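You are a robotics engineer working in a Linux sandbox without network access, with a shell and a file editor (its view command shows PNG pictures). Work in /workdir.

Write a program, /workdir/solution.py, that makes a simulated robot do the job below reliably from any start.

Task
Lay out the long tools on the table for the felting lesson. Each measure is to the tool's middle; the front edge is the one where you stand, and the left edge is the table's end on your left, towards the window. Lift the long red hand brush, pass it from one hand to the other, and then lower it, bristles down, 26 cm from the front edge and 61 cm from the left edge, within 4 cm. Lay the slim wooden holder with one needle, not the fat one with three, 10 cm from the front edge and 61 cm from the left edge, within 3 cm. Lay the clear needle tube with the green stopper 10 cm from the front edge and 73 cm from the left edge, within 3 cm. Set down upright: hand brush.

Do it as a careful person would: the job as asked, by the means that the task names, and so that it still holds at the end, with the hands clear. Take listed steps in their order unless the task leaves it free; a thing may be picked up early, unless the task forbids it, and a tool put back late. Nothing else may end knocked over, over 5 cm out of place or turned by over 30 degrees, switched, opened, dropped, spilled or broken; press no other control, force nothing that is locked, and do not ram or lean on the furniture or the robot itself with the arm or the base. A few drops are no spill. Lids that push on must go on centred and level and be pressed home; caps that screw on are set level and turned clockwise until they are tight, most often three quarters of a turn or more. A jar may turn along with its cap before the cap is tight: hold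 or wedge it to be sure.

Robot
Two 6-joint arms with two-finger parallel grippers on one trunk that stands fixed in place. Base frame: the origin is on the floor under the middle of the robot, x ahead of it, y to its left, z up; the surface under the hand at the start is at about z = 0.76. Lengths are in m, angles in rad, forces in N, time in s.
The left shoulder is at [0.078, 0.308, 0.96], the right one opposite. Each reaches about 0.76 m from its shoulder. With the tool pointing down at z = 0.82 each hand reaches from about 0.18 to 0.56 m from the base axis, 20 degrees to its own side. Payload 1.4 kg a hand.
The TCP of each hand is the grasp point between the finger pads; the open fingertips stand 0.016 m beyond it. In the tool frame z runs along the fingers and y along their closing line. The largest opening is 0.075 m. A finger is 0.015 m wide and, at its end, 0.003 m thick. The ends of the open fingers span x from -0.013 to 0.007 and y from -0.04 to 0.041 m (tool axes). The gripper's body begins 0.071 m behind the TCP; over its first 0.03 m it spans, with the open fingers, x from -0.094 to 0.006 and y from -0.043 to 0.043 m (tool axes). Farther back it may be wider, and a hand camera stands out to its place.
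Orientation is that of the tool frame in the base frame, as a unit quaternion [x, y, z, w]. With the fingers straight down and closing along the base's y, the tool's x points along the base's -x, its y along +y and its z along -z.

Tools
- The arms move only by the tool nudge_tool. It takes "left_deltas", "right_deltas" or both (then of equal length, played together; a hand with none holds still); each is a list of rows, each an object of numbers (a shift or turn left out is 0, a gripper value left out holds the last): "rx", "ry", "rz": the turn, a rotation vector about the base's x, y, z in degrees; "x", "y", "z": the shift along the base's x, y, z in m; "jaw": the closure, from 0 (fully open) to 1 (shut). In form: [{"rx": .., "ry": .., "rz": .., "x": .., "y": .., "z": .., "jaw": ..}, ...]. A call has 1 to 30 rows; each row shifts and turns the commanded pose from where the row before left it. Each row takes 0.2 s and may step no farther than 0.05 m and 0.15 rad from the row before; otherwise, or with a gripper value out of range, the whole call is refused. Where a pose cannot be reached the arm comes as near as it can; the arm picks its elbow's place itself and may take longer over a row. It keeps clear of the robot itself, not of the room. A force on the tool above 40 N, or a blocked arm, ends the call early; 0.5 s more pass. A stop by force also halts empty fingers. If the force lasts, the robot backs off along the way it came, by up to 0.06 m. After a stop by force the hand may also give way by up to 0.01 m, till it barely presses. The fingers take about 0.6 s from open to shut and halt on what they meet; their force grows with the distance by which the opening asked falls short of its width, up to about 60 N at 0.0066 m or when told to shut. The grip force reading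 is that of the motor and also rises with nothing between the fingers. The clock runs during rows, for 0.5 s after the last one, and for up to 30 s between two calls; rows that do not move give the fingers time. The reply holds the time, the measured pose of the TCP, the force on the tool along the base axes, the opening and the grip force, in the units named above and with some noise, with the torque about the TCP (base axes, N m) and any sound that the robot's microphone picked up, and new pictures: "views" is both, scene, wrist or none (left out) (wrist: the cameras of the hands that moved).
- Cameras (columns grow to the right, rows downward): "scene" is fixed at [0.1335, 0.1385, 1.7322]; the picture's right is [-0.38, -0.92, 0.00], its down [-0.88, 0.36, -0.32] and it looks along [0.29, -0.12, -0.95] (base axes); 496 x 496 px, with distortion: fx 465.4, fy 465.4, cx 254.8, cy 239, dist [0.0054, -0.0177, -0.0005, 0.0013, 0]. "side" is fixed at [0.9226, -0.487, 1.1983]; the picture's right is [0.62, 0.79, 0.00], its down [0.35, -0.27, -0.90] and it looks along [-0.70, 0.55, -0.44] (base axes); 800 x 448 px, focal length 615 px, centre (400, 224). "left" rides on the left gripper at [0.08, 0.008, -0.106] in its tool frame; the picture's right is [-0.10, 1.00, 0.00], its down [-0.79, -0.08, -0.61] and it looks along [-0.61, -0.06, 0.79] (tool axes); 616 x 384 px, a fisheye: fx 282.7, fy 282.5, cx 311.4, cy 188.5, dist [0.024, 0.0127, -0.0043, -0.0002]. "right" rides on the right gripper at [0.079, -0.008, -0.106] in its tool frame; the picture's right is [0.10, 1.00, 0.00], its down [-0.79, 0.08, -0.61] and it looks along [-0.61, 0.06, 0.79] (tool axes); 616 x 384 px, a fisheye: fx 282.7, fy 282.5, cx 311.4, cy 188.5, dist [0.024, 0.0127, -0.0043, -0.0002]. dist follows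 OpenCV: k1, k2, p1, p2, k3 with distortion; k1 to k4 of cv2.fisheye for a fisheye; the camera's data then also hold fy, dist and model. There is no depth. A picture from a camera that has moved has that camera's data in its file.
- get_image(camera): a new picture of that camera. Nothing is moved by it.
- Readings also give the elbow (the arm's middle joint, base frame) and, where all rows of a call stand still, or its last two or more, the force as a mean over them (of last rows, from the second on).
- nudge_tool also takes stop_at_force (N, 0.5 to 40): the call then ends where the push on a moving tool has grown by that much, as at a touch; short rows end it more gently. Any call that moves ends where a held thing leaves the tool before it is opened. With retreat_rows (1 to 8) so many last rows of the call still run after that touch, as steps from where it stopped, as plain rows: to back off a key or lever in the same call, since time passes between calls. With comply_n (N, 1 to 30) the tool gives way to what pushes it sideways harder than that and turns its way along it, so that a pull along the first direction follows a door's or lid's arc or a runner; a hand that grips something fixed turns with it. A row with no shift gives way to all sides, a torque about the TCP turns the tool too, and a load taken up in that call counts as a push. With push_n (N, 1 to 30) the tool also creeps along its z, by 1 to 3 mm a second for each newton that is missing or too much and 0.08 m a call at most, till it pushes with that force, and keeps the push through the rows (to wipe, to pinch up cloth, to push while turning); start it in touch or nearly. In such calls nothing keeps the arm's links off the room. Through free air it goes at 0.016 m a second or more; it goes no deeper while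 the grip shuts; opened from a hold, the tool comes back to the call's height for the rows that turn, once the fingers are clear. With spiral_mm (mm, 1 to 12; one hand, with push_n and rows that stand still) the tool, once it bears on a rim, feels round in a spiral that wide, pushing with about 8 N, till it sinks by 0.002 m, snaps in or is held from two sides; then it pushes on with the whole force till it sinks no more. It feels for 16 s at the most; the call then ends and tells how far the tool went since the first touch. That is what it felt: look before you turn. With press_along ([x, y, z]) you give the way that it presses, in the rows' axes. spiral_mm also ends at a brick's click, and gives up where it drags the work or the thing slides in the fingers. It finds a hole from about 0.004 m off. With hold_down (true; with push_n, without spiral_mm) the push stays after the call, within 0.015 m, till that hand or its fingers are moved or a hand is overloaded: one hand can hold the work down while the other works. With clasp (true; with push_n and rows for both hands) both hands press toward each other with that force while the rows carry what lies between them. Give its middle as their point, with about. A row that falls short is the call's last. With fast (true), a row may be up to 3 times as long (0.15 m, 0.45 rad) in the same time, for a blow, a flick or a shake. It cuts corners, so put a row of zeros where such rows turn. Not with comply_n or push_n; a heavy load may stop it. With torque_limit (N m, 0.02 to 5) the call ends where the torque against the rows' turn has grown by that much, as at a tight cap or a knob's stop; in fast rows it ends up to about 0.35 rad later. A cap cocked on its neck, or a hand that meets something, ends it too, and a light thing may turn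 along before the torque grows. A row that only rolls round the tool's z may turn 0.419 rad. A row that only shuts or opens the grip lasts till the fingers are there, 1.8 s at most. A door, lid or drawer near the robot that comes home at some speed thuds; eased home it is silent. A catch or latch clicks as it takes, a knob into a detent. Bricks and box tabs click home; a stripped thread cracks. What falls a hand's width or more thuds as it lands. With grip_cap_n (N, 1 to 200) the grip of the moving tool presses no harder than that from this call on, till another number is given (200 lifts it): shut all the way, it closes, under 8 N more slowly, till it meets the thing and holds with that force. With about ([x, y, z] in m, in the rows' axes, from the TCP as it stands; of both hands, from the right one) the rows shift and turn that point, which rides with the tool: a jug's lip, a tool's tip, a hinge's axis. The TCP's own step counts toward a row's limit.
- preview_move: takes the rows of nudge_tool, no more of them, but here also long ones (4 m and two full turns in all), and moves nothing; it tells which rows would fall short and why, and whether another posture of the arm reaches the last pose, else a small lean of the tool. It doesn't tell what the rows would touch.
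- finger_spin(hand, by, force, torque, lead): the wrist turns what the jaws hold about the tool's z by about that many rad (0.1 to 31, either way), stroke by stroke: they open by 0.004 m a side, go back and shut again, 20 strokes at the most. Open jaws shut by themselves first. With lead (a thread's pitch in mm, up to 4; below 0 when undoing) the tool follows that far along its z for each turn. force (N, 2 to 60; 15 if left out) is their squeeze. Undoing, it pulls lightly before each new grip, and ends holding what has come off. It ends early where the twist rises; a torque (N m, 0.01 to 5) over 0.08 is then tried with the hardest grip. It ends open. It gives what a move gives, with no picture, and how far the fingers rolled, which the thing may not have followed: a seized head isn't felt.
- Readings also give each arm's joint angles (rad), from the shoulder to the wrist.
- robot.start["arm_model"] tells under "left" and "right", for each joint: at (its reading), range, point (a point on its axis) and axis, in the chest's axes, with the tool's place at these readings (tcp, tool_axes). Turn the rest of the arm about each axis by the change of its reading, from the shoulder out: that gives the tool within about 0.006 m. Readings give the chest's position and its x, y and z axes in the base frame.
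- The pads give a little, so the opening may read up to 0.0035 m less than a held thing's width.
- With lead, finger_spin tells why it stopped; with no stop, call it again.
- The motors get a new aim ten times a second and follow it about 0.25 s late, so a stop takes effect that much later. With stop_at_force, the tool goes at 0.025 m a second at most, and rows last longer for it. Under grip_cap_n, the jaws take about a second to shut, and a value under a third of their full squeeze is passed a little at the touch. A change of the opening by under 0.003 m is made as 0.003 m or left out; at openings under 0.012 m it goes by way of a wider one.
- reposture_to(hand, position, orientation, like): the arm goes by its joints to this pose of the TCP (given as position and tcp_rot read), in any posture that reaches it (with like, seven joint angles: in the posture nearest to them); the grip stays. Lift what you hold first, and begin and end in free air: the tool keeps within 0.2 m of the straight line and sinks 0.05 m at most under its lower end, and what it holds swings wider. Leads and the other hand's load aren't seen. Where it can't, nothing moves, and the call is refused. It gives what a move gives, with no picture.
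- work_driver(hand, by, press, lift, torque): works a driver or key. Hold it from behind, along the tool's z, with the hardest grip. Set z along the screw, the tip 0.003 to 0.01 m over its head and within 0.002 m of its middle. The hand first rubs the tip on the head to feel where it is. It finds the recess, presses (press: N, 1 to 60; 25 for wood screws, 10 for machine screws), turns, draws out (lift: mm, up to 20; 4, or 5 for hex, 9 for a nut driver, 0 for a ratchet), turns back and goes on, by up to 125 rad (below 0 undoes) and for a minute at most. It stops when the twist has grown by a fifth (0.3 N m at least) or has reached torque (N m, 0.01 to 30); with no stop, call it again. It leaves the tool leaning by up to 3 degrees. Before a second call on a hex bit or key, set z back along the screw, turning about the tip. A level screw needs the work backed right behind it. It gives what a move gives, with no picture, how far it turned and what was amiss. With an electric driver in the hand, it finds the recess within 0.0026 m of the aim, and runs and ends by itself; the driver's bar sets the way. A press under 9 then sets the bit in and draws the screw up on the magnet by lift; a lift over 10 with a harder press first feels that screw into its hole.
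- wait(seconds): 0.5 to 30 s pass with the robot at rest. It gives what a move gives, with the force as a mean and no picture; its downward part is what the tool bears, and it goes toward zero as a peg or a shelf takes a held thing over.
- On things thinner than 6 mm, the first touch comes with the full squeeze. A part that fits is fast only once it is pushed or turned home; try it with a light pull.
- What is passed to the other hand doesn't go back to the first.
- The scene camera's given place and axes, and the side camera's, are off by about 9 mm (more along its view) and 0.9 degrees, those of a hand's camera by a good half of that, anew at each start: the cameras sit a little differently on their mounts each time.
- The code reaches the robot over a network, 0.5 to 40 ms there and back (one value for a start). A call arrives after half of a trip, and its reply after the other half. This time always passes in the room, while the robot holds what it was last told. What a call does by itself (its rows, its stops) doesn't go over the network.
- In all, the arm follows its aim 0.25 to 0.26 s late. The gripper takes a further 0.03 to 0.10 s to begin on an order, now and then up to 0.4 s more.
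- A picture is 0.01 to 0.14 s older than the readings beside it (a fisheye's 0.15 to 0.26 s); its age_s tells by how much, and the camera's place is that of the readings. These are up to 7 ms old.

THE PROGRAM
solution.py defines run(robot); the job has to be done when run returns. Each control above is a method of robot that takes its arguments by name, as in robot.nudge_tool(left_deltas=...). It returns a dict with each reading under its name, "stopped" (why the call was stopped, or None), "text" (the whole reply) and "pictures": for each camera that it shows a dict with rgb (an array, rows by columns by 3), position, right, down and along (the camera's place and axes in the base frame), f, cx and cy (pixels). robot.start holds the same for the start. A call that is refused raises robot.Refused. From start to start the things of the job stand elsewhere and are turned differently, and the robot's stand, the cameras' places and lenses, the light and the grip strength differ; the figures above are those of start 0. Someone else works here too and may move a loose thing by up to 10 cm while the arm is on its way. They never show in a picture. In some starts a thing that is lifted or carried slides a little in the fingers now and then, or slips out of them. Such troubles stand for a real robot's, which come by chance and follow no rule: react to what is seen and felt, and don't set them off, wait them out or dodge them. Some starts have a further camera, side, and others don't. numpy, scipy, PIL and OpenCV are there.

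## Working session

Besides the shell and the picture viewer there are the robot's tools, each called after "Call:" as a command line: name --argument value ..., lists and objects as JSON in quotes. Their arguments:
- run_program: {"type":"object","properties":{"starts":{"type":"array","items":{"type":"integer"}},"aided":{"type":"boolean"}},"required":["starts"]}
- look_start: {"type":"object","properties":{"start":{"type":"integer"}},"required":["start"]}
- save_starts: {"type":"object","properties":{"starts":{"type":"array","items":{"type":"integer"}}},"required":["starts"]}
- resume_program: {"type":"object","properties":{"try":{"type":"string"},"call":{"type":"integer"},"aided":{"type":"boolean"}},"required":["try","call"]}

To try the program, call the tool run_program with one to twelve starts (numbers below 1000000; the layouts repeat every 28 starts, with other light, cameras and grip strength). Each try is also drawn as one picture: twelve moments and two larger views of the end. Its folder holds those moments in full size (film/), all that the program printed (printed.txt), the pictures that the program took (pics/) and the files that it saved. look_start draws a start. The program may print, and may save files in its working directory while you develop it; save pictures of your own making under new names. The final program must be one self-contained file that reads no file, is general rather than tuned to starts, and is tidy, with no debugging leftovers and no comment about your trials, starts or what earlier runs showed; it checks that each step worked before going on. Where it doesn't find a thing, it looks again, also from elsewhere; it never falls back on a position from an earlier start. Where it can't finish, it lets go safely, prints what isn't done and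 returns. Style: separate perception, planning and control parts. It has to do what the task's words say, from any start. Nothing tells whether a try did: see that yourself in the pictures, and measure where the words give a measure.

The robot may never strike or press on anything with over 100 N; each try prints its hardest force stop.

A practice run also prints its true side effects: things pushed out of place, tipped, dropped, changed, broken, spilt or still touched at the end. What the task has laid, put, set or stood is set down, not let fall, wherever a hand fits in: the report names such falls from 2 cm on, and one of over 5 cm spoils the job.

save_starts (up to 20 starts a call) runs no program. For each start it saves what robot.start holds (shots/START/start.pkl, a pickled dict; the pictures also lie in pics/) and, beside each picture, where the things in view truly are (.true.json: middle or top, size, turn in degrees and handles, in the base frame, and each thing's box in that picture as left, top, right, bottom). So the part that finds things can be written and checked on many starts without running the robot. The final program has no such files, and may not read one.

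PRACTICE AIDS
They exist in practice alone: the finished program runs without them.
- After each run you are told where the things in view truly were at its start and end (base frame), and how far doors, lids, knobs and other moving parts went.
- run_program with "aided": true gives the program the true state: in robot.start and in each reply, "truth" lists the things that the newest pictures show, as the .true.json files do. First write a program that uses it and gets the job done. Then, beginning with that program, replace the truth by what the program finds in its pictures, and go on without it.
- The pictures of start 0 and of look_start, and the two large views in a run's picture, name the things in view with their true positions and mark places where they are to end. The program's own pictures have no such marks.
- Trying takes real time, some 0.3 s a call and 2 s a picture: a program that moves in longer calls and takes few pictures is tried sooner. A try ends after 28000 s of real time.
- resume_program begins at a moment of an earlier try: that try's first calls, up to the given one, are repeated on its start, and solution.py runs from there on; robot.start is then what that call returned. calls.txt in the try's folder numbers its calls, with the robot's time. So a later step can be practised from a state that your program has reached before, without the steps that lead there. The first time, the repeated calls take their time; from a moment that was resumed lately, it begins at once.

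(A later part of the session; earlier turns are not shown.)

```bash
cd /workdir; wc -l solution.py; sed -n 1,420p solution.py
```

```text
1744 solution.py
"""Lays out a hand brush, a slim needle holder and a needle tube on the craft table.

The joint readings and the cameras' given places are a few degrees off, so every picture is
first registered against a map of the table's wood grain. That gives the true pose of the
camera, and of the hand that carries it, in one frame in which the table's edges and the
tools are measured too. Poses are 4 x 4 matrices in that frame; lengths are in m.
"""
import contextlib
import functools
import itertools
from dataclasses import dataclass

import cv2
import numpy as np
from scipy import ndimage
from scipy.optimize import least_squares
from scipy.spatial.transform import Rotation

HANDS = ("left", "right")
TABLE_Z = 0.76
FARTHEST_REACH = 0.66  # things beyond it are none of the job's
UP = np.array([0.0, 0.0, 1.0])


class Failure(Exception):
    """A step that cannot be finished."""


class Setback(Failure):
    """A step that went wrong, and can be begun again."""


@dataclass(frozen=True)
class Tool:
    """A thing of the job. The long axis of its frame is x, and its middle is at x = y = 0."""

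    name: str
    spot: tuple  # where it belongs: from the front edge, and from the left edge
    tolerance: float
    box: tuple  # two opposite corners of its bulk
    radius: float  # of the part that is gripped
    widths: tuple  # what the fingers may read when they hold it
    squeeze: float  # the cap on the grip, in N

    def distance(self, place, points):
        """How far points are from the tool's bulk when it is at a place."""
        local = apply(inverse(place), points)
        return np.linalg.norm(local - np.clip(local, *self.box), axis=-1)


BRUSH = Tool("hand brush", spot=(0.26, 0.61), tolerance=0.04,
             box=((-0.14, -0.019, 0.0), (0.143, 0.019, 0.075)),
             radius=0.0175, widths=(0.013, 0.066), squeeze=200.0)
HOLDER = Tool("slim needle holder", spot=(0.10, 0.61), tolerance=0.03,
              box=((-0.05, -0.006, -0.006), (0.095, 0.006, 0.006)),
              radius=0.006, widths=(0.005, 0.015), squeeze=20.0)
TUBE = Tool("needle tube", spot=(0.10, 0.73), tolerance=0.03,
            box=((-0.052, -0.009, -0.009), (0.052, 0.009, 0.009)),
            radius=0.009, widths=(0.011, 0.024), squeeze=20.0)
TOOLS = (BRUSH, HOLDER, TUBE)


# ==================================================================================================
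# Geometry
# ==================================================================================================

def pose(position=(0.0, 0.0, 0.0), yaw=0.0, pitch=0.0, roll=0.0):
    """A pose from a position and turns, in degrees, about z, then y, then x."""
    result = np.eye(4)
    result[:3, :3] = Rotation.from_euler("ZYX", [yaw, pitch, roll], degrees=True).as_matrix()
    result[:3, 3] = position
    return result


def tool_pose(position, heading, lean=0.0, bank=0.0):
    """A hand that points down, faces along heading, and leans its fingers that way."""
    return pose(position, heading, 0.0, bank) @ pose(pitch=180.0 - lean)


def apply(frame, points):
    return np.asarray(points) @ frame[:3, :3].T + frame[:3, 3]


def inverse(frame):
    return np.linalg.inv(frame)


def shifted(frame, shift):
    return pose(shift) @ frame


def disturbed(frame, change, pivot=None):
    """The frame shifted by change[:3] and turned about pivot by the rotation vector change[3:]."""
    pivot = frame[:3, 3] if pivot is None else pivot
    motion = np.eye(4)
    motion[:3, :3] = Rotation.from_rotvec(change[3:]).as_matrix()
    motion[:3, 3] = pivot + change[:3] - motion[:3, :3] @ pivot
    return motion @ frame


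def difference(start, end):
    """The shift and rotation vector that take start to end."""
    turn = Rotation.from_matrix(end[:3, :3] @ start[:3, :3].T).as_rotvec()
    return np.concatenate([end[:3, 3] - start[:3, 3], turn])


def gap(start, end):
    """The distance and the angle, in degrees, between two poses."""
    change = difference(start, end)
    return np.linalg.norm(change[:3]), np.degrees(np.linalg.norm(change[3:]))


def heading_of(direction):
    return float(np.degrees(np.arctan2(direction[1], direction[0])))


def wrapped(degrees):
    return (degrees + 180.0) % 360.0 - 180.0


def lattice(low, high, step=0.015):
    """Points that fill a box."""
    axes = [np.linspace(a, b, int((b - a) / step) + 2) for a, b in zip(low, high)]
    return np.stack(np.meshgrid(*axes), -1).reshape(-1, 3)


def principal_axis(points):
    """The middle, direction and length of a long patch of points."""
    way = np.linalg.svd(points - points.mean(0), full_matrices=False)[2][0]
    along = (points - points.mean(0)) @ way
    return points.mean(0) + way * (along.max() + along.min()) / 2, way, np.ptp(along)


# ==================================================================================================
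# Perception: pictures and the map of the table
# ==================================================================================================

CELL = 0.0015
EDGE_EVIDENCE = 1.0  # the least sum of brightness slopes that counts as an edge of the table
# A doubt is the likely error of a pose: three shifts and three turns.
FIXED_CAMERA_DOUBT = np.array([0.008] * 3 + [np.radians(0.9)] * 3)
HAND_DOUBT = np.array([0.005] * 3 + [np.radians(3.0)] * 3)


def blur(image, sigma):
    return cv2.GaussianBlur(np.asarray(image, np.float32), (0, 0), sigma)


def masked_blur(image, mask, sigma):
    """The local mean of an image over the pixels of a mask."""
    mask = mask.astype(np.float32)
    mask = mask[..., None] * np.ones(image.shape[2], np.float32) if image.ndim == 3 else mask
    return blur(image * mask, sigma) / (blur(mask, sigma) + 1e-4)


def grown(mask, cells):
    disc = cv2.getStructuringElement(cv2.MORPH_ELLIPSE, (2 * cells + 1,) * 2)
    return cv2.dilate(mask.astype(np.uint8), disc) > 0


def shrunk(mask, cells):
    return ~grown(~mask, cells)


def sample(image, pixels):
    """The image's values at a 2-D array of pixels; 0 outside of it."""
    return cv2.remap(np.asarray(image, np.float32), pixels.astype(np.float32), None,
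                     cv2.INTER_LINEAR)


class View:
    """A picture, with its lens and with the error of the pose that was read for it."""

    def __init__(self, picture, read_tool=None, mount_shift=np.zeros(3)):
        self.rgb = np.asarray(picture["rgb"], np.float32)
        self.focal = np.array([picture["f"], picture.get("fy", picture["f"])], float)
        self.middle = np.array([picture["cx"], picture["cy"]], float)
        self.dist = np.array(picture.get("dist", np.zeros(5)), float)
        self.fisheye = picture.get("model") == "fisheye"
        self.read_camera = pose(picture["position"])
        axes = np.array([picture["right"], picture["down"], picture["along"]]).T
        self.read_camera[:3, :3] = Rotation.from_matrix(axes).as_matrix()
        self.read_tool = read_tool
        self.on_hand = read_tool is not None
        if self.on_hand:
            self.read_camera[:3, 3] += read_tool[:3, :3] @ mount_shift
        self.pivot = (read_tool if self.on_hand else self.read_camera)[:3, 3]
        self.doubt = HAND_DOUBT if self.on_hand else FIXED_CAMERA_DOUBT
        self.error = np.zeros(6)
        self.registered = False
        self.colours = Colours(self)

    def camera(self, error=None):
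        return disturbed(self.read_camera, self.error if error is None else error, self.pivot)

    def tool(self):
        return disturbed(self.read_tool, self.error)

    def project(self, points):
        x, y, z = np.moveaxis(apply(inverse(self.camera()), points), -1, 0)
        return self.pixels_of(x, y, z)

    def pixels_of(self, x, y, z):
        """The pixels of points given in the camera's axes."""
        if self.fisheye:
            radius = np.hypot(x, y) + 1e-12
            angle = np.minimum(np.arctan2(radius, z), 1.5)
            scale = angle * np.polyval([*self.dist[::-1], 1.0], angle * angle) / radius
            u, v = x * scale, y * scale
        else:
            k1, k2, p1, p2, k3 = self.dist
            a, b = (np.clip(c / np.maximum(z, 1e-6), -1.2, 1.2) for c in (x, y))
            square = a * a + b * b
            scale = np.polyval([k3, k2, k1, 1.0], square)
            u = a * scale + 2 * p1 * a * b + p2 * (square + 2 * a * a)
            v = b * scale + 2 * p2 * a * b + p1 * (square + 2 * b * b)
        return np.stack([u, v], -1) * self.focal + self.middle

    def rays(self, pixels):
        """The unit rays of pixels, in the camera's axes."""
        flat = ((np.reshape(pixels, (-1, 1, 2)) - self.middle) / self.focal).astype(np.float64)
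        undistort = cv2.fisheye.undistortPoints if self.fisheye else cv2.undistortPoints
        rays = np.column_stack([undistort(flat, np.eye(3), self.dist)[:, 0], np.ones(len(flat))])
        return rays / np.linalg.norm(rays, axis=1, keepdims=True)

    def lines_through(self, pixels):
        """The lines of sight of pixels, as pairs of an origin and a direction."""
        camera = self.camera()
        rays = self.rays(pixels) @ camera[:3, :3].T if len(pixels) else np.zeros((0, 3))
        return np.stack([np.broadcast_to(camera[:3, 3], rays.shape), rays], 1)

    def rays_to(self, points):
        rays = apply(inverse(self.camera()), points)
        return rays / np.linalg.norm(rays, axis=-1, keepdims=True)

    def on_plane(self, rays, height=TABLE_Z, error=None):
        """Where rays meet a level plane."""
        camera = self.camera(error)
        rays = rays @ camera[:3, :3].T
        reach = (height - camera[2, 3]) / np.minimum(rays[:, 2], -1e-3)
        return camera[:3, 3] + rays * reach[:, None]


class Colours:
    """A picture's pixels sorted by colour, reckoned from the colour of the table's wood."""

    def __init__(self, view):
        logs = np.log(blur(view.rgb, 0.6) + 6.0)
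        self.light = np.log(view.rgb.mean(2) + 6.0)
        redness, yellowness = logs[..., 0] - logs[..., 1], logs[..., 1] - logs[..., 2]
        rows, columns = np.mgrid[0:view.rgb.shape[0], 0:view.rgb.shape[1]]
        off_axis = np.hypot(columns - view.middle[0], rows - view.middle[1]) / view.focal[0]
        self.inside = off_axis < 1.08
        warm = (self.inside & (redness > 0.05) & (redness < 0.5) & (redness + yellowness > 0.17)
                & (self.light > np.log(60.0)))
        warm = warm if warm.sum() > 500 else self.inside
        bright = warm & (self.light >= np.median(self.light[warm]))
        self.redness = redness - np.median(redness[bright])
        self.yellowness = yellowness - np.median(yellowness[bright])
        self.brightness = logs.mean(2) - np.median(logs.mean(2)[bright])
        self.red = (self.inside & (self.redness > 0.38)
                    & (self.yellowness < 0.5 * self.redness - 0.15))
        self.green = (self.inside & (self.redness < -0.4) & (self.yellowness > -0.05)
                      & (self.brightness > -1.6))
        self.olive = self.inside & (blur(self.yellowness - self.redness, 1.0) > 0.1) & ~self.green
        self.dark = (self.brightness < -0.75) & (self.redness < 0.2) & (self.yellowness < 0.08)
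        wood = ((np.abs(self.redness) < 0.14) & (np.abs(self.yellowness) < 0.15)
                & (self.redness + self.yellowness > -0.2) & (self.brightness > -0.95) & self.inside)
        self.wood = shrunk(blur(wood, 1.5) > 0.6, 2) & ~grown(self.red | self.dark, 3)


class Grid:
    """Square cells on a level plane: rows run along x, columns along y."""

    def __init__(self, low, high, cell=CELL):
        self.low, self.cell = np.array(low, float), cell
        self.shape = tuple(np.round((np.array(high) - low) / cell).astype(int))

    def points(self, height=TABLE_Z):
        cells = np.moveaxis(np.indices(self.shape), 0, -1)
        return self.place(cells, height)

    def place(self, cells, height=TABLE_Z):
        flat = self.low + np.asarray(cells) * self.cell
        return np.concatenate([flat, np.full(flat.shape[:-1] + (1,), height)], -1)


class Plan:
    """A picture redrawn as seen from straight above, on a grid at some height."""

    def __init__(self, view, grid, height=TABLE_Z):
        self.pixels = view.project(grid.points(height)).astype(np.float32)
        along_x, along_y = np.gradient(self.pixels, axis=(0, 1))
        area = np.abs(along_x[..., 0] * along_y[..., 1] - along_x[..., 1] * along_y[..., 0])
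        self.finest = np.sqrt(np.maximum((along_x ** 2).sum(-1), (along_y ** 2).sum(-1))) + 1e-6
        self.sharpness = area / self.finest / grid.cell / 1000.0  # pixels per mm, at the worst
        self.seen = sample(view.colours.inside, self.pixels) > 0.99

    def draw(self, image):
        """The image on the grid, smoothed where a cell covers several pixels."""
        share = np.clip((self.finest - 1.2) / 2.0, 0.0, 1.0)
        share = share[..., None] if image.ndim == 3 else share
        sharp, smooth = sample(image, self.pixels), sample(blur(image, 1.4), self.pixels)
        return (1 - share) * sharp + share * smooth


class Grain:
    """The wood grain of the table with even contrast, and how well each cell of it is known."""

    def __init__(self, pattern, weight):
        self.pattern, self.weight = pattern.astype(np.float32), weight.astype(np.float32)

    @classmethod
    def of(cls, view, grid, on_table):
        plan = Plan(view, grid)
        known = (sample(view.colours.wood, plan.pixels) > 0.99) & (plan.sharpness > 0.22) & on_table
        light = plan.draw(view.colours.light)
        band = masked_blur(light, known, 0.9) - masked_blur(light, known, 5.0)
        band = np.clip(band / (np.sqrt(masked_blur(band * band, known, 10.0)) + 0.004), -2.5, 2.5)
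        return cls(band * known, known * np.minimum(plan.sharpness, 0.9) ** 2)

    def match(self, other, reach, half=20, limit=140):
        """Patches of this grain found in another: their cells, shifts and weighting matrices."""
        mine, theirs = (self.weight > 0).astype(np.float32), (other.weight > 0).astype(np.float32)
        share = cv2.blur(mine * theirs, (2 * half + 1,) * 2)
        share[:half], share[-half:], share[:, :half], share[:, -half:] = 0, 0, 0, 0
        stride = max(12, int(np.sqrt((share > 0.6).sum() / limit)))
        pattern, known = np.pad(other.pattern, reach), np.pad(theirs, reach)
        cells, shifts, weights = [], [], []
        for row, column in np.argwhere(share[::stride, ::stride] > 0.6) * stride:
            patch = np.s_[row - half:row + half + 1, column - half:column + half + 1]
            window = np.s_[row - half:row + half + 2 * reach + 1,
                           column - half:column + half + 2 * reach + 1]
            peak = correlation_peak(self.pattern[patch], mine[patch],
                                    pattern[window], known[window])
            if peak is not None:
                cells.append((row, column))
                shifts.append(peak[0] - reach)
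                weights.append(peak[1])
        return (np.reshape(cells, (-1, 2)), np.reshape(shifts, (-1, 2)),
                np.reshape(weights, (-1, 2, 2)))


def correlation_peak(patch, patch_known, window, window_known):
    """Where a patch fits best in a window, and a matrix that weighs misses of that place."""
    def slide(big, small):
        return cv2.matchTemplate(big, small, cv2.TM_CCORR)

    energy = slide(window * window, patch_known) * slide(window_known, patch * patch)
    score = slide(window, patch) / np.sqrt(np.maximum(energy, (0.35 * patch.size) ** 2))
    row, column = np.unravel_index(np.argmax(score), score.shape)
    top = score[row, column]
    if top < 0.4 or not (0 < row < score.shape[0] - 1 and 0 < column < score.shape[1] - 1):
        return None
    near = score[row - 1:row + 2, column - 1:column + 2].astype(float)
    slope = np.array([near[2, 1] - near[0, 1], near[1, 2] - near[1, 0]]) / 2
    twist = (near[0, 2] + near[2, 0] - near[0, 0] - near[2, 2]) / 4
    bend = np.array([[2 * top - near[0, 1] - near[2, 1], twist],
                     [twist, 2 * top - near[1, 0] - near[1, 2]]])
    sizes, ways = np.linalg.eigh(bend)
    if sizes[0] <= 1e-4:
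        return None
    spread = np.hypot(0.25, 0.15 * np.sqrt(max(1.0 - top, 0.05) / sizes)) * CELL
    offset = np.clip(np.linalg.solve(bend, slope), -1.0, 1.0)
    return np.array([row, column]) + offset, ways.T / spread[:, None]


class TableMap:
    """The table's grain and edges, pieced together from pictures; it registers further ones."""

    def __init__(self):
        self.grid = Grid((0.12, -0.70), (0.90, 0.90))
        self.on_table = np.ones(self.grid.shape, bool)
        self.total = np.zeros(self.grid.shape, np.float32)
        self.weight = np.zeros(self.grid.shape, np.float32)
        self.random = np.random.default_rng(0)

    def grain_of(self, view):
        return Grain.of(view, self.grid, self.on_table)

    def add(self, view):
        grain = self.grain_of(view)
        self.total += grain.pattern * grain.weight
        self.weight += grain.weight

    def build(self, views):
        """Registers the views with the first and with each other; returns those that fit."""
        placed, waiting = views[:1], list(views[1:])
        self.redraw(placed)
        for view in waiting * 2:
            if not view.registered and self.register(view, looseness=(5.0, 1.3)):
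                self.add(view)
                placed.append(view)
        for _ in range(2 if len(placed) > 1 else 0):
            self.adjust(placed)
        self.redraw(placed)
        return placed

    def redraw(self, views):
        self.total[:], self.weight[:] = 0.0, 0.0
        for view in views:
            view.registered = True
            self.add(view)

    def register(self, view, looseness=(1.5, 1.0)):
        """Finds the error of a view's pose; tells whether enough of the grain agrees with it."""
        doubt = view.doubt * np.repeat(looseness, 3)
        known = Grain(self.total / np.maximum(self.weight, 1e-6), self.weight)
        guess = view.error
        for reach, tolerance in ((50, 0.005), (8, 0.003), (4, 0.002)):
            cells, shifts, weights = self.grain_of(view).match(known, reach)
            if len(cells) < 8:
                break
            rays = view.rays_to(self.grid.place(cells))
            targets = self.grid.place(cells + shifts)

            def misses(error):
                return (view.on_plane(rays, error=error) - targets)[:, :2]

            start, agree = self.consensus(misses, view.error, doubt, tolerance)
```

```bash
cd /workdir; sed -n 420,880p solution.py
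```

```text
            start, agree = self.consensus(misses, view.error, doubt, tolerance)
            if agree.sum() < 8:
                break
            view.error = least_squares(
                lambda error: np.concatenate([weighted(weights, misses(error))[agree].ravel(),
                                              error / doubt]),
                start, loss="soft_l1", x_scale=doubt).x
        else:
            view.registered = agree.mean() > 0.45 and np.abs(view.error / doubt).max() < 4.0
        if not view.registered:
            view.error = guess
        return view.registered

    def consensus(self, misses, error, doubt, tolerance):
        """The pose error on which most matches agree, and which matches these are."""
        now = misses(error)
        rates = np.stack([misses(error + step) - now for step in 0.01 * np.diag(doubt)], -1) / 0.01
        picks = self.random.integers(len(now), size=(1500, 3))
        picked = rates[picks].reshape(-1, 6, 6) / 0.002
        wanted = -now[picks].reshape(-1, 6, 1) / 0.002
        across = picked.transpose(0, 2, 1)
        steps = np.linalg.solve(across @ picked + np.eye(6), across @ wanted)[..., 0]
        left = np.linalg.norm(now + np.einsum("nij,kj->kni", rates, steps), axis=2)
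        best = np.argmax(np.maximum(1.0 - (left / (1.5 * tolerance)) ** 2, 0.0).sum(1))
        return error + steps[best] * doubt, left[best] < 1.5 * tolerance

    def adjust(self, views):
        """Spreads the errors over all views, so that their readings together fix the frame."""
        grains = [self.grain_of(view) for view in views]
        ties = []
        for i, j in itertools.combinations(range(len(views)), 2):
            cells, shifts, weights = grains[i].match(grains[j], 4, limit=70)
            if len(cells) >= 6:
                ties.append((i, views[i].rays_to(self.grid.place(cells)),
                             j, views[j].rays_to(self.grid.place(cells + shifts)), weights))
        doubts = np.array([view.doubt for view in views])

        def residuals(scaled):
            errors = scaled.reshape(-1, 6) * doubts
            parts = [scaled]
            for i, rays_i, j, rays_j, weights in ties:
                miss = weighted(weights, views[i].on_plane(rays_i, error=errors[i])[:, :2]
                                - views[j].on_plane(rays_j, error=errors[j])[:, :2])
                damping = (1.0 + (miss ** 2).sum(1, keepdims=True) / 4) ** 0.35
                parts.append((0.5 * miss / damping).ravel())
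            return np.concatenate(parts)

        start = np.array([view.error for view in views]) / doubts
        best = least_squares(residuals, start.ravel(), max_nfev=25).x.reshape(-1, 6)
        for view, error in zip(views, best * doubts):
            view.error = error

    def find_corner(self, views):
        """The pose of the table's front left corner (x into the table, y off its end), or None."""
        points = self.grid.points()
        slopes = np.zeros((2,) + self.grid.shape, np.float32)
        for view in views:
            plan = Plan(view, self.grid)
            usable = shrunk(plan.seen & (plan.sharpness > 0.2), 4)
            light = blur(plan.draw(view.colours.light), 1.2)
            slopes += np.clip(np.gradient(light), -0.05, 0.05) * usable
        agreement = self.agreement(views)
        for axis, inward in ((0, 14), (1, -14)):
            inner, outer = np.roll(agreement, -inward, axis), np.roll(agreement, inward, axis)
            slopes[axis] *= np.clip(inner - outer, 0.0, 0.5)
        front_evidence, front, skew = self.strongest_line(
            slopes[0], points[..., 0], points[..., 1], np.arange(-0.1, 0.1, 0.002))
        depth = points[..., 0] - front - skew * points[..., 1]
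        strip = (depth > 0.01) & (depth < 0.28) & (points[..., 1] > 0.3)
        left_evidence, left, _ = self.strongest_line(
            -slopes[1] * strip, points[..., 1], depth - 0.14, np.linspace(-0.02, 0.02, 9) - skew)
        if min(front_evidence, left_evidence) < EDGE_EVIDENCE:
            return None
        left += 0.14 * skew
        corner = pose((front + skew * left, left, TABLE_Z), -np.degrees(np.arctan(skew)))
        inside = apply(inverse(corner), points)
        self.on_table = (inside[..., 0] > 0.002) & (inside[..., 1] < -0.002)
        return corner

    def agreement(self, views):
        """How alike the views' grain is, cell by cell: high on the table, nil off it."""
        patterns = np.array([self.grain_of(view).pattern for view in views])
        count = (patterns != 0).sum(0)
        products = patterns.sum(0) ** 2 - (patterns ** 2).sum(0)
        return blur(products, 7.0) / (blur(count * (count - 1), 7.0) + 0.5)

    @staticmethod
    def strongest_line(slope, across, along, skews):
        """The line across = offset + skew * along with the most slope: (that sum, offset, skew)."""
        cells = np.nonzero(slope)
        best = (0.0, 0.0, 0.0)
        for skew in skews:
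            bins = np.maximum((across[cells] - skew * along[cells]) / CELL + 0.5, 0.0).astype(int)
            sums = ndimage.gaussian_filter1d(np.bincount(bins, slope[cells], minlength=1), 0.8)
            best = max(best, (sums.max(), sums.argmax() * CELL, skew))
        return best


def weighted(weights, misses):
    return np.einsum("nij,nj->ni", weights, misses)


# ==================================================================================================
# Perception: fingertips and tools
# ==================================================================================================

OPEN_FINGERTIPS = np.array([[0.0068, -0.039, 0.015], [0.0068, 0.039, 0.015]])


def find_fingertips(views):
    """The pixels of the open fingertips: the top ends of what stays dark in all pictures."""
    brightness = np.percentile([view.colours.brightness for view in views], 70, axis=0)
    tips = []
    for column, row in views[0].pixels_of(*apply(tool_to_camera(views[0]), OPEN_FINGERTIPS).T):
        top, left = int(row) - 45, int(column) - 45
        window = brightness[top:top + 100, left:left + 90]
        finger, table = np.percentile(window[70:], 15), np.median(window[:20])
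        level = np.log((np.exp(finger) + np.exp(table)) / 2)
        fine = cv2.resize(window, None, fx=4, fy=4, interpolation=cv2.INTER_LINEAR)
        labels, _ = ndimage.label(grown(shrunk(fine < level, 6), 6))
        counts = np.bincount(labels[-1], minlength=2)[1:]
        cells = np.argwhere(labels == 1 + np.argmax(counts))
        if table - finger < 0.4 or counts.max() == 0 or cells[:, 0].min() == 0:
            return None
        end = cells[cells[:, 0] <= cells[:, 0].min() + 6]
        tips.append([left + (end[:, 1].mean() - 1.5) / 4, top + (end[:, 0].min() - 2.0) / 4])
    return np.array(tips)


def tool_to_camera(view):
    return inverse(view.read_camera) @ view.read_tool


def measure_mount(views):
    """How far a hand's camera sits from its given place (tool axes); nil if unclear."""
    tips = find_fingertips(views)
    if tips is None:
        return np.zeros(3)
    frame = tool_to_camera(views[0])
    fit = least_squares(
        lambda shift: (views[0].pixels_of(*apply(frame, OPEN_FINGERTIPS - shift).T) - tips).ravel(),
        np.zeros(3))
    return fit.x if np.abs(fit.fun).max() < 4.0 and np.abs(fit.x).max() < 0.022 else np.zeros(3)


# The brush's frame: x towards the head, z up from the bristles' tips, the origin at its middle.
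BRUSH_SPINE = np.array([(x, 0.0, np.interp(x, [-0.14, 0.02], [0.067, 0.053]))
                        for x in np.linspace(-0.13, 0.135, 19)])
BRUSH_PIVOT = np.array([0.0, 0.0, 0.052])
BRUSH_HEAD_CORNERS = list(itertools.product((-0.018, 0.142), (-0.018, 0.018), (0.0, 0.0585)))
BRISTLE_BOX = np.array([(-0.02, -0.021, 0.0), (0.145, 0.021, 0.046)])
STANDING_DOUBT = np.array([0.05, 0.05, 0.002, *np.radians([1.0, 1.0, 20.0])])
FALLEN_DOUBT = np.array([0.05, 0.05, 0.002, *np.radians([2.0, 1.5, 20.0])])
HELD_DOUBT = np.array([0.015, 0.004, 0.008, *np.radians([0.7, 8.0, 3.0])])
# How it can rest: on its bristles, on either side, on either edge of its back, and on its back.
BRUSH_RESTS = tuple(
    pose((0.0, 0.0, height), pitch=pitch, roll=roll) @ pose(-BRUSH_PIVOT)
    for height, pitch, roll in ((0.052, 0.0, 0.0), (0.018, 0.0, 90.0), (0.018, 0.0, -90.0),
                                (0.017, 2.3, 150.0), (0.017, 2.3, -150.0), (0.015, 3.4, 180.0)))
REST_ODDS = (1.0, 0.95, 0.95, 0.87, 0.87, 0.95)


def rounded_box(offsets, half_sizes, radius):
    """The signed distance from a box with round edges, at offsets from its middle."""
    excess = np.stack([np.abs(o) - h + radius for o, h in zip(offsets, half_sizes)], -1)
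    outside = np.linalg.norm(np.maximum(excess, 0.0), axis=-1)
    return outside + np.minimum(excess.max(-1), 0.0) - radius


def brush_distance(points):
    """The signed distance of points, in the brush's frame, from its red head and handle."""
    x, y, z = np.moveaxis(points, -1, 0)
    head = rounded_box((x - 0.062, y, z - 0.052),
                       (0.080, np.interp(x, [0.095, 0.142], [0.0175, 0.0132]), 0.0065), 0.003)
    share = np.clip(-x / 0.139, 0.0, 1.0)
    handle = rounded_box((x + 0.069, y, z - 0.058 - 0.0095 * share),
                         (0.070, 0.0117 - 0.0018 * share, 0.0102 - 0.0022 * share), 0.008)
    return np.minimum(head, handle)


def lines_in(frame, lines):
    """The origins and directions, in a frame's axes, of lines given as pairs of these."""
    return apply(inverse(frame), lines[:, 0]), lines[:, 1] @ frame[:3, :3]


def is_upright(brush):
    return brush[2, 2] > np.cos(np.radians(15.0))


def way_of_resting(brush):
    return int(np.argmax([rest[2, :3] @ brush[2, :3] for rest in BRUSH_RESTS]))


def at_rest(brush):
    """The nearest pose in which the brush can stand or lie on the table."""
    place = pose((*apply(brush, BRUSH_PIVOT)[:2], TABLE_Z), heading_of(brush[:, 0]))
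    return place @ BRUSH_RESTS[way_of_resting(brush)]


class BrushFinder:
    """Fits the brush's shape to the red outlines, and the bristles, in views of one moment."""

    def __init__(self, views):
        self.views = views
        outlines, bristles, free, hairy = [], [], [], []
        for view in views:
            pixels, against_table, against_bristles = self.outline(view.colours)
            every = max(1, len(pixels) // 160)
            outlines.append(view.lines_through(pixels[::every]))
            free.append(against_table[::every])
            hairy.append(against_bristles[::every])
            olive = np.argwhere(view.colours.olive & grown(view.colours.red, 40))[:, ::-1]
            bristles.append(view.lines_through(olive[::max(20, len(olive) // 60)]))
        self.outlines, self.bristles, self.free, self.hairy = map(
            np.concatenate, (outlines, bristles, free, hairy))

    @staticmethod
    def outline(colours):
        """The red areas' border pixels; which border on nothing nearer; which may on bristles."""
        red = ndimage.binary_fill_holes(grown(shrunk(colours.red, 1), 1))
        beyond = ((colours.brightness > -0.7) & (colours.redness + colours.yellowness > -0.25)
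                  & colours.inside & ~red)
        beyond[:4], beyond[-4:], beyond[:, :4], beyond[:, -4:] = False, False, False, False
        near_bristles = grown(colours.olive, 7)
        pixels, free, hairy = [], [], []
        for axis, way in itertools.product((0, 1), (1, -1)):
            border = red & ~np.roll(red, way, axis)
            pixels.append((np.argwhere(border) - 0.5 * way * np.eye(2)[axis])[:, ::-1])
            free.append(np.roll(beyond, 3 * way, axis)[border])
            hairy.append(near_bristles[border])
        return map(np.concatenate, (pixels, free, hairy))

    def grazing_points(self, brush):
        """The point of each outline ray that lies deepest in the brush, or nearest to it."""
        origins, rays = lines_in(brush, self.outlines)
        offsets = BRUSH_SPINE - origins[:, None]
        reaches = np.einsum("nki,ni->nk", offsets, rays)
        nearest = np.argmin((offsets ** 2).sum(-1) - reaches ** 2, axis=1)
        span = 0.03 / np.maximum(np.hypot(rays[:, 1], rays[:, 2]), 0.25)
        index = np.arange(len(rays))
        reaches = reaches[index, nearest][:, None] + span[:, None] * np.linspace(-1.0, 1.0, 21)
        points = origins[:, None] + reaches[..., None] * rays[:, None]
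        return apply(brush, points[index, np.argmin(brush_distance(points), axis=1)])

    def misses(self, brush, points):
        """How far the outline is off the brush's; it may run inside where something hides that."""
        distances = brush_distance(apply(inverse(brush), points))
        from_below = lines_in(brush, self.outlines)[0][:, 2] < 0.0
        unhidden = self.free & ~(self.hairy & from_below)
        return np.where(unhidden, distances, np.maximum(distances, 0.0))

    def fit(self, guess, doubt, axes, pivot):
        """The pose near the guess that fits best; doubt holds along the given axes, about pivot."""
        def moved(scaled):
            return disturbed(guess, ((scaled * doubt).reshape(2, 3) @ axes.T).ravel(), pivot)

        scaled = np.zeros(6)
        for scale in (0.02, 0.012, 0.008, 0.005, 0.004, 0.003, 0.002, 0.002, 0.0015, 0.0015):
            points = self.grazing_points(moved(scaled))
            now = self.misses(moved(scaled), points)
            rates = np.stack([self.misses(moved(scaled + 0.01 * unit), points) - now
                              for unit in np.eye(6)], 1) / 0.01
            weights = 0.15 / scale ** 2 / (1.0 + (now / scale) ** 2) ** 2
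            normal = rates.T @ (weights[:, None] * rates) + np.eye(6)
            scaled -= np.linalg.solve(normal, rates.T @ (weights * now) + scaled)
        return moved(scaled)

    def score(self, brush):
        """How many points of outline and bristles the pose explains; 0 if it is contradicted."""
        misses = self.misses(brush, self.grazing_points(brush))
        fits = np.exp(-(misses / 0.003) ** 2)
        spine = apply(brush, BRUSH_SPINE)[None]
        on_wood = np.mean([sample(view.colours.wood & ~view.colours.olive, view.project(spine))
                           for view in self.views])
        sound = (fits.sum() > 0.6 * (np.abs(misses) < 0.025).sum() and on_wood < 0.12
                 and fits[self.free].sum() > 25)
        origins, rays = lines_in(brush, self.bristles)
        reaches = (BRISTLE_BOX[:, None] - origins) / rays
        through_bristles = reaches.min(0).max(1) < reaches.max(0).min(1)
        return fits.sum() + through_bristles.sum() if sound else 0.0

    def guesses(self):
        """Poses at rest along the longest red patch of each view."""
        grid = Grid((0.12, -0.7), (0.85, 0.9), 0.004)
        for view, height in itertools.product(self.views, (0.055, 0.018)):
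            points = grid.points(TABLE_Z + height)
            red = sample(view.colours.red, view.project(points)) > 0.5
            labels, count = ndimage.label(grown(red, 4))
            patches = [principal_axis(points[red & (labels == label)][:, :2])
                       for label in range(1, count + 1) if (red & (labels == label)).sum() > 40]
            if patches:
                middle, way, length = max(patches, key=lambda patch: patch[2])
                slack = max(0.28 - length, 0.0) / 2
                for slide, turn, rest in itertools.product(
                        (-slack, 0.0, slack) if slack > 0.02 else (0.0,), (0.0, 180.0),
                        BRUSH_RESTS[:1] if height > 0.05 else BRUSH_RESTS[1:]):
                    yield pose((*(middle + slide * way), TABLE_Z), heading_of(way) + turn) @ rest

    def on_table(self, last=None):
        """The pose of the brush at rest on the table, or None. In doubt it has stayed as it was."""
        if self.free.sum() < 25:
            return None
        best, best_score = None, 0.0
        guesses = [(guess, 1.0) for guess in self.guesses()]
        for guess, favour in guesses + ([] if last is None else [(at_rest(last), 1.08)]):
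            brush = self.fit(guess, STANDING_DOUBT if is_upright(guess) else FALLEN_DOUBT,
                             pose(yaw=heading_of(guess[:, 0]))[:3, :3], apply(guess, BRUSH_PIVOT))
            score = favour * REST_ODDS[way_of_resting(guess)] * self.score(brush)
            if score > best_score:
                best, best_score = brush, score
        return best

    def in_hand(self, expected, grip_point):
        """The pose of the brush that is held at a point, or None."""
        if self.free.sum() < 25:
            return None
        guesses = [expected @ pose((slide, 0.0, 0.0)) for slide in (0.0, -0.025, 0.025)]
        fits = [self.fit(guess, HELD_DOUBT, expected[:3, :3], grip_point) for guess in guesses]
        scores = np.array([self.score(brush) for brush in fits]) * (1.03, 1.0, 1.0)
        return fits[np.argmax(scores)] if scores.max() > 0.0 else None


class RodFinder:
    """Finds the thin tools that lie on the table by how their colour differs from the wood's."""

    def __init__(self, view, table, height):
        self.view, self.grid, self.height = view, table.grid, TABLE_Z + height
        self.plan = Plan(view, self.grid, self.height)
        self.usable = self.plan.seen & table.on_table & (self.plan.sharpness > 0.25)
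        self.wood = self.usable & (sample(view.colours.wood, self.plan.pixels) > 0.5)
        self.green = self.plan.seen & (sample(view.colours.green, self.plan.pixels) > 0.5)
        self.usable &= sample(view.colours.dark | view.colours.red, self.plan.pixels) < 0.2
        yellowness = self.plan.draw(view.colours.yellowness)
        plain = np.abs(yellowness - masked_blur(yellowness, self.wood, 16.0)) < 0.05
        self.yellow = (yellowness - masked_blur(yellowness, self.wood & plain, 16.0)) * self.usable

    def patches(self, mask, areas):
        """The cells of each patch whose area is in a range."""
        labels, _ = ndimage.label(mask)
        for label, box in enumerate(ndimage.find_objects(labels), 1):
            cells = np.argwhere(labels[box] == label) + [box[0].start, box[1].start]
            if areas[0] < len(cells) * CELL ** 2 < areas[1]:
                yield cells

    def strip(self, image, frame, alongs, acrosses):
        """An image's values on a lattice in a tool's frame."""
        along, across = np.meshgrid(alongs, acrosses, indexing="ij")
        points = apply(frame, np.stack([along, across, 0.0 * along], -1))
        return sample(image, ((points[..., :2] - self.grid.low) / CELL)[..., ::-1])

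    def sighting(self, frame):
        row, column = np.round((frame[:2, 3] - self.grid.low) / CELL).astype(int)
        return frame, ndimage.map_coordinates(self.plan.sharpness, [[row], [column]], order=0)[0]

    def holders(self):
        """Sightings (pose, sharpness) of a slim wooden handle, with x towards its needle."""
        yellow = self.yellow * ~grown(self.green, 2)
        peaks = ndimage.maximum_filter(blur(yellow, 1.5), 21)
        for cells in self.patches(yellow > np.clip(0.5 * peaks, 0.075, 0.13), (0.0004, 0.003)):
            points = self.grid.place(cells)[:, :2]
            middle, way, length = principal_axis(points)
            along = (points - middle) @ way
            if (along < -0.3 * length).sum() < (along > 0.3 * length).sum():
                way, along = -way, -along
            frame = pose((*(middle + way * (0.049 - length / 2)), self.height), heading_of(way))
            eye = apply(inverse(frame), self.view.camera()[:3, 3])
            slant = eye[2] / np.hypot(eye[1], eye[2])
            width = slant * len(cells) * CELL ** 2 / length
            flanks = self.strip(self.wood | ~self.usable, frame, np.linspace(-0.04, 0.03, 15),
                                np.array([-1.0, 1.0]) * (0.010 / slant + 0.008))
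            whole = self.strip(self.usable, frame, [-0.055, 0.05], [0.0]).min() > 0.5
            if 0.072 < length < 0.118 and 0.006 < width < 0.016 and flanks.mean() > 0.6 and whole:
                yield self.sighting(frame)

    def tubes(self):
        """Sightings (pose, sharpness) of a grey tube, with x away from its green stopper."""
        alongs, acrosses = np.linspace(0.018, 0.082, 17), np.linspace(-0.02, 0.02, 21)
        core_less_flanks = (np.abs(acrosses) < 0.007) / 7 - (np.abs(acrosses) > 0.015) / 6
        for cells in self.patches(grown(self.green, 1), (0.00008, 0.0012)):
            stopper = self.grid.place(cells, self.height).mean(0)
            frames = [pose(stopper, yaw) for yaw in range(0, 360, 4)]
            greys = -np.array([self.strip(self.yellow, f, alongs, acrosses) for f in frames])
            contrasts = np.clip(greys, -0.05, 0.15) @ core_less_flanks
            best = int(np.argmax(contrasts.mean(1)))
            frame, clear = frames[best], contrasts[best] > 0.04
            if clear.sum() <= 8:
                continue
            if self.strip(self.wood, frame, alongs[clear], [-0.02, 0.02]).mean() > 0.5:
                grey = np.maximum(greys[best, clear] - 0.04, 1e-6)
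                centres = grey @ acrosses / grey.sum(1)
                slope, offset = np.polyfit([0.0, 0.0, *alongs[clear]], [0.0, 0.0, *centres], 1)
                axis = frame @ pose((0.0, offset, 0.0), np.degrees(np.arctan(slope)))
                yield self.sighting(axis @ pose((0.042, 0.0, 0.0)))


class Eyes:
    """Takes and registers pictures, and keeps where the tools were last seen."""

    def __init__(self, rig):
        self.rig = rig
        self.table = TableMap()
        self.corner = None
        self.places = {}
        self.mounts = {arm: np.zeros(3) for arm in rig.arms}
        self.scene = None
        self.shots = {arm: [] for arm in rig.arms}

    def collect(self):
        """Keeps a picture from each open hand for the map, and a first one of the scene."""
        pictures = self.rig.pictures_from(self.rig.arms)
        for arm in self.rig.arms:
            self.shots[arm].insert(0, (pictures[arm.hand], arm.read))
        self.scene = self.scene or View(self.rig.scene_picture())

    def make_map(self):
        """Maps the table from the collected pictures; tells whether its corner was found."""
        views = {}
        for arm, shots in self.shots.items():
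            self.mounts[arm] = measure_mount([View(*shot) for shot in shots])
            views[arm] = [View(*shot, self.mounts[arm]) for shot in shots]
        self.table = TableMap()
        placed = self.table.build([self.scene, *itertools.chain(*zip(*views.values()))])
        for arm in self.rig.arms:
            for view in reversed(views[arm]):
                arm.calibrate(view)
        self.corner = self.table.find_corner(placed) if len(placed) > 3 else None
        return self.corner is not None

    def look(self, arms, scene=False):
        """New views from hands, whose true poses are measured anew by them, and of the scene."""
        pictures = self.rig.pictures_from(arms)
        views = [View(pictures[arm.hand], arm.read, self.mounts[arm]) for arm in arms]
        for arm, view in zip(arms, views):
            view.error = arm.error()
            self.table.register(view)
            arm.calibrate(view)
        if scene:
            views.append(View(self.rig.scene_picture()))
            views[-1].error = self.scene.error
        return views

    def find(self, tool, views):
        """Tells whether the views show a tool on the table, and notes its place if so."""
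        if tool is BRUSH:
            place = BrushFinder(views).on_table(self.places.get(BRUSH))
        else:
            sightings = [sighting for view in views for sighting in self.rods(tool, view)]
            place = max(sightings, key=lambda sighting: sighting[1])[0] if sightings else None
        if place is not None:
            self.places[tool] = place
        return place is not None

    def forget(self, tool):
        self.places.pop(tool, None)

    def rods(self, tool, view):
        """A view's sightings (pose, worth) of a thin tool; one near the last is worth more."""
        finder = RodFinder(view, self.table, tool.radius)
        for place, sharpness in finder.holders() if tool is HOLDER else finder.tubes():
            ray = np.linspace(place[:3, 3], view.camera()[:3, 3], 100)
            brush = self.places.get(BRUSH)
```

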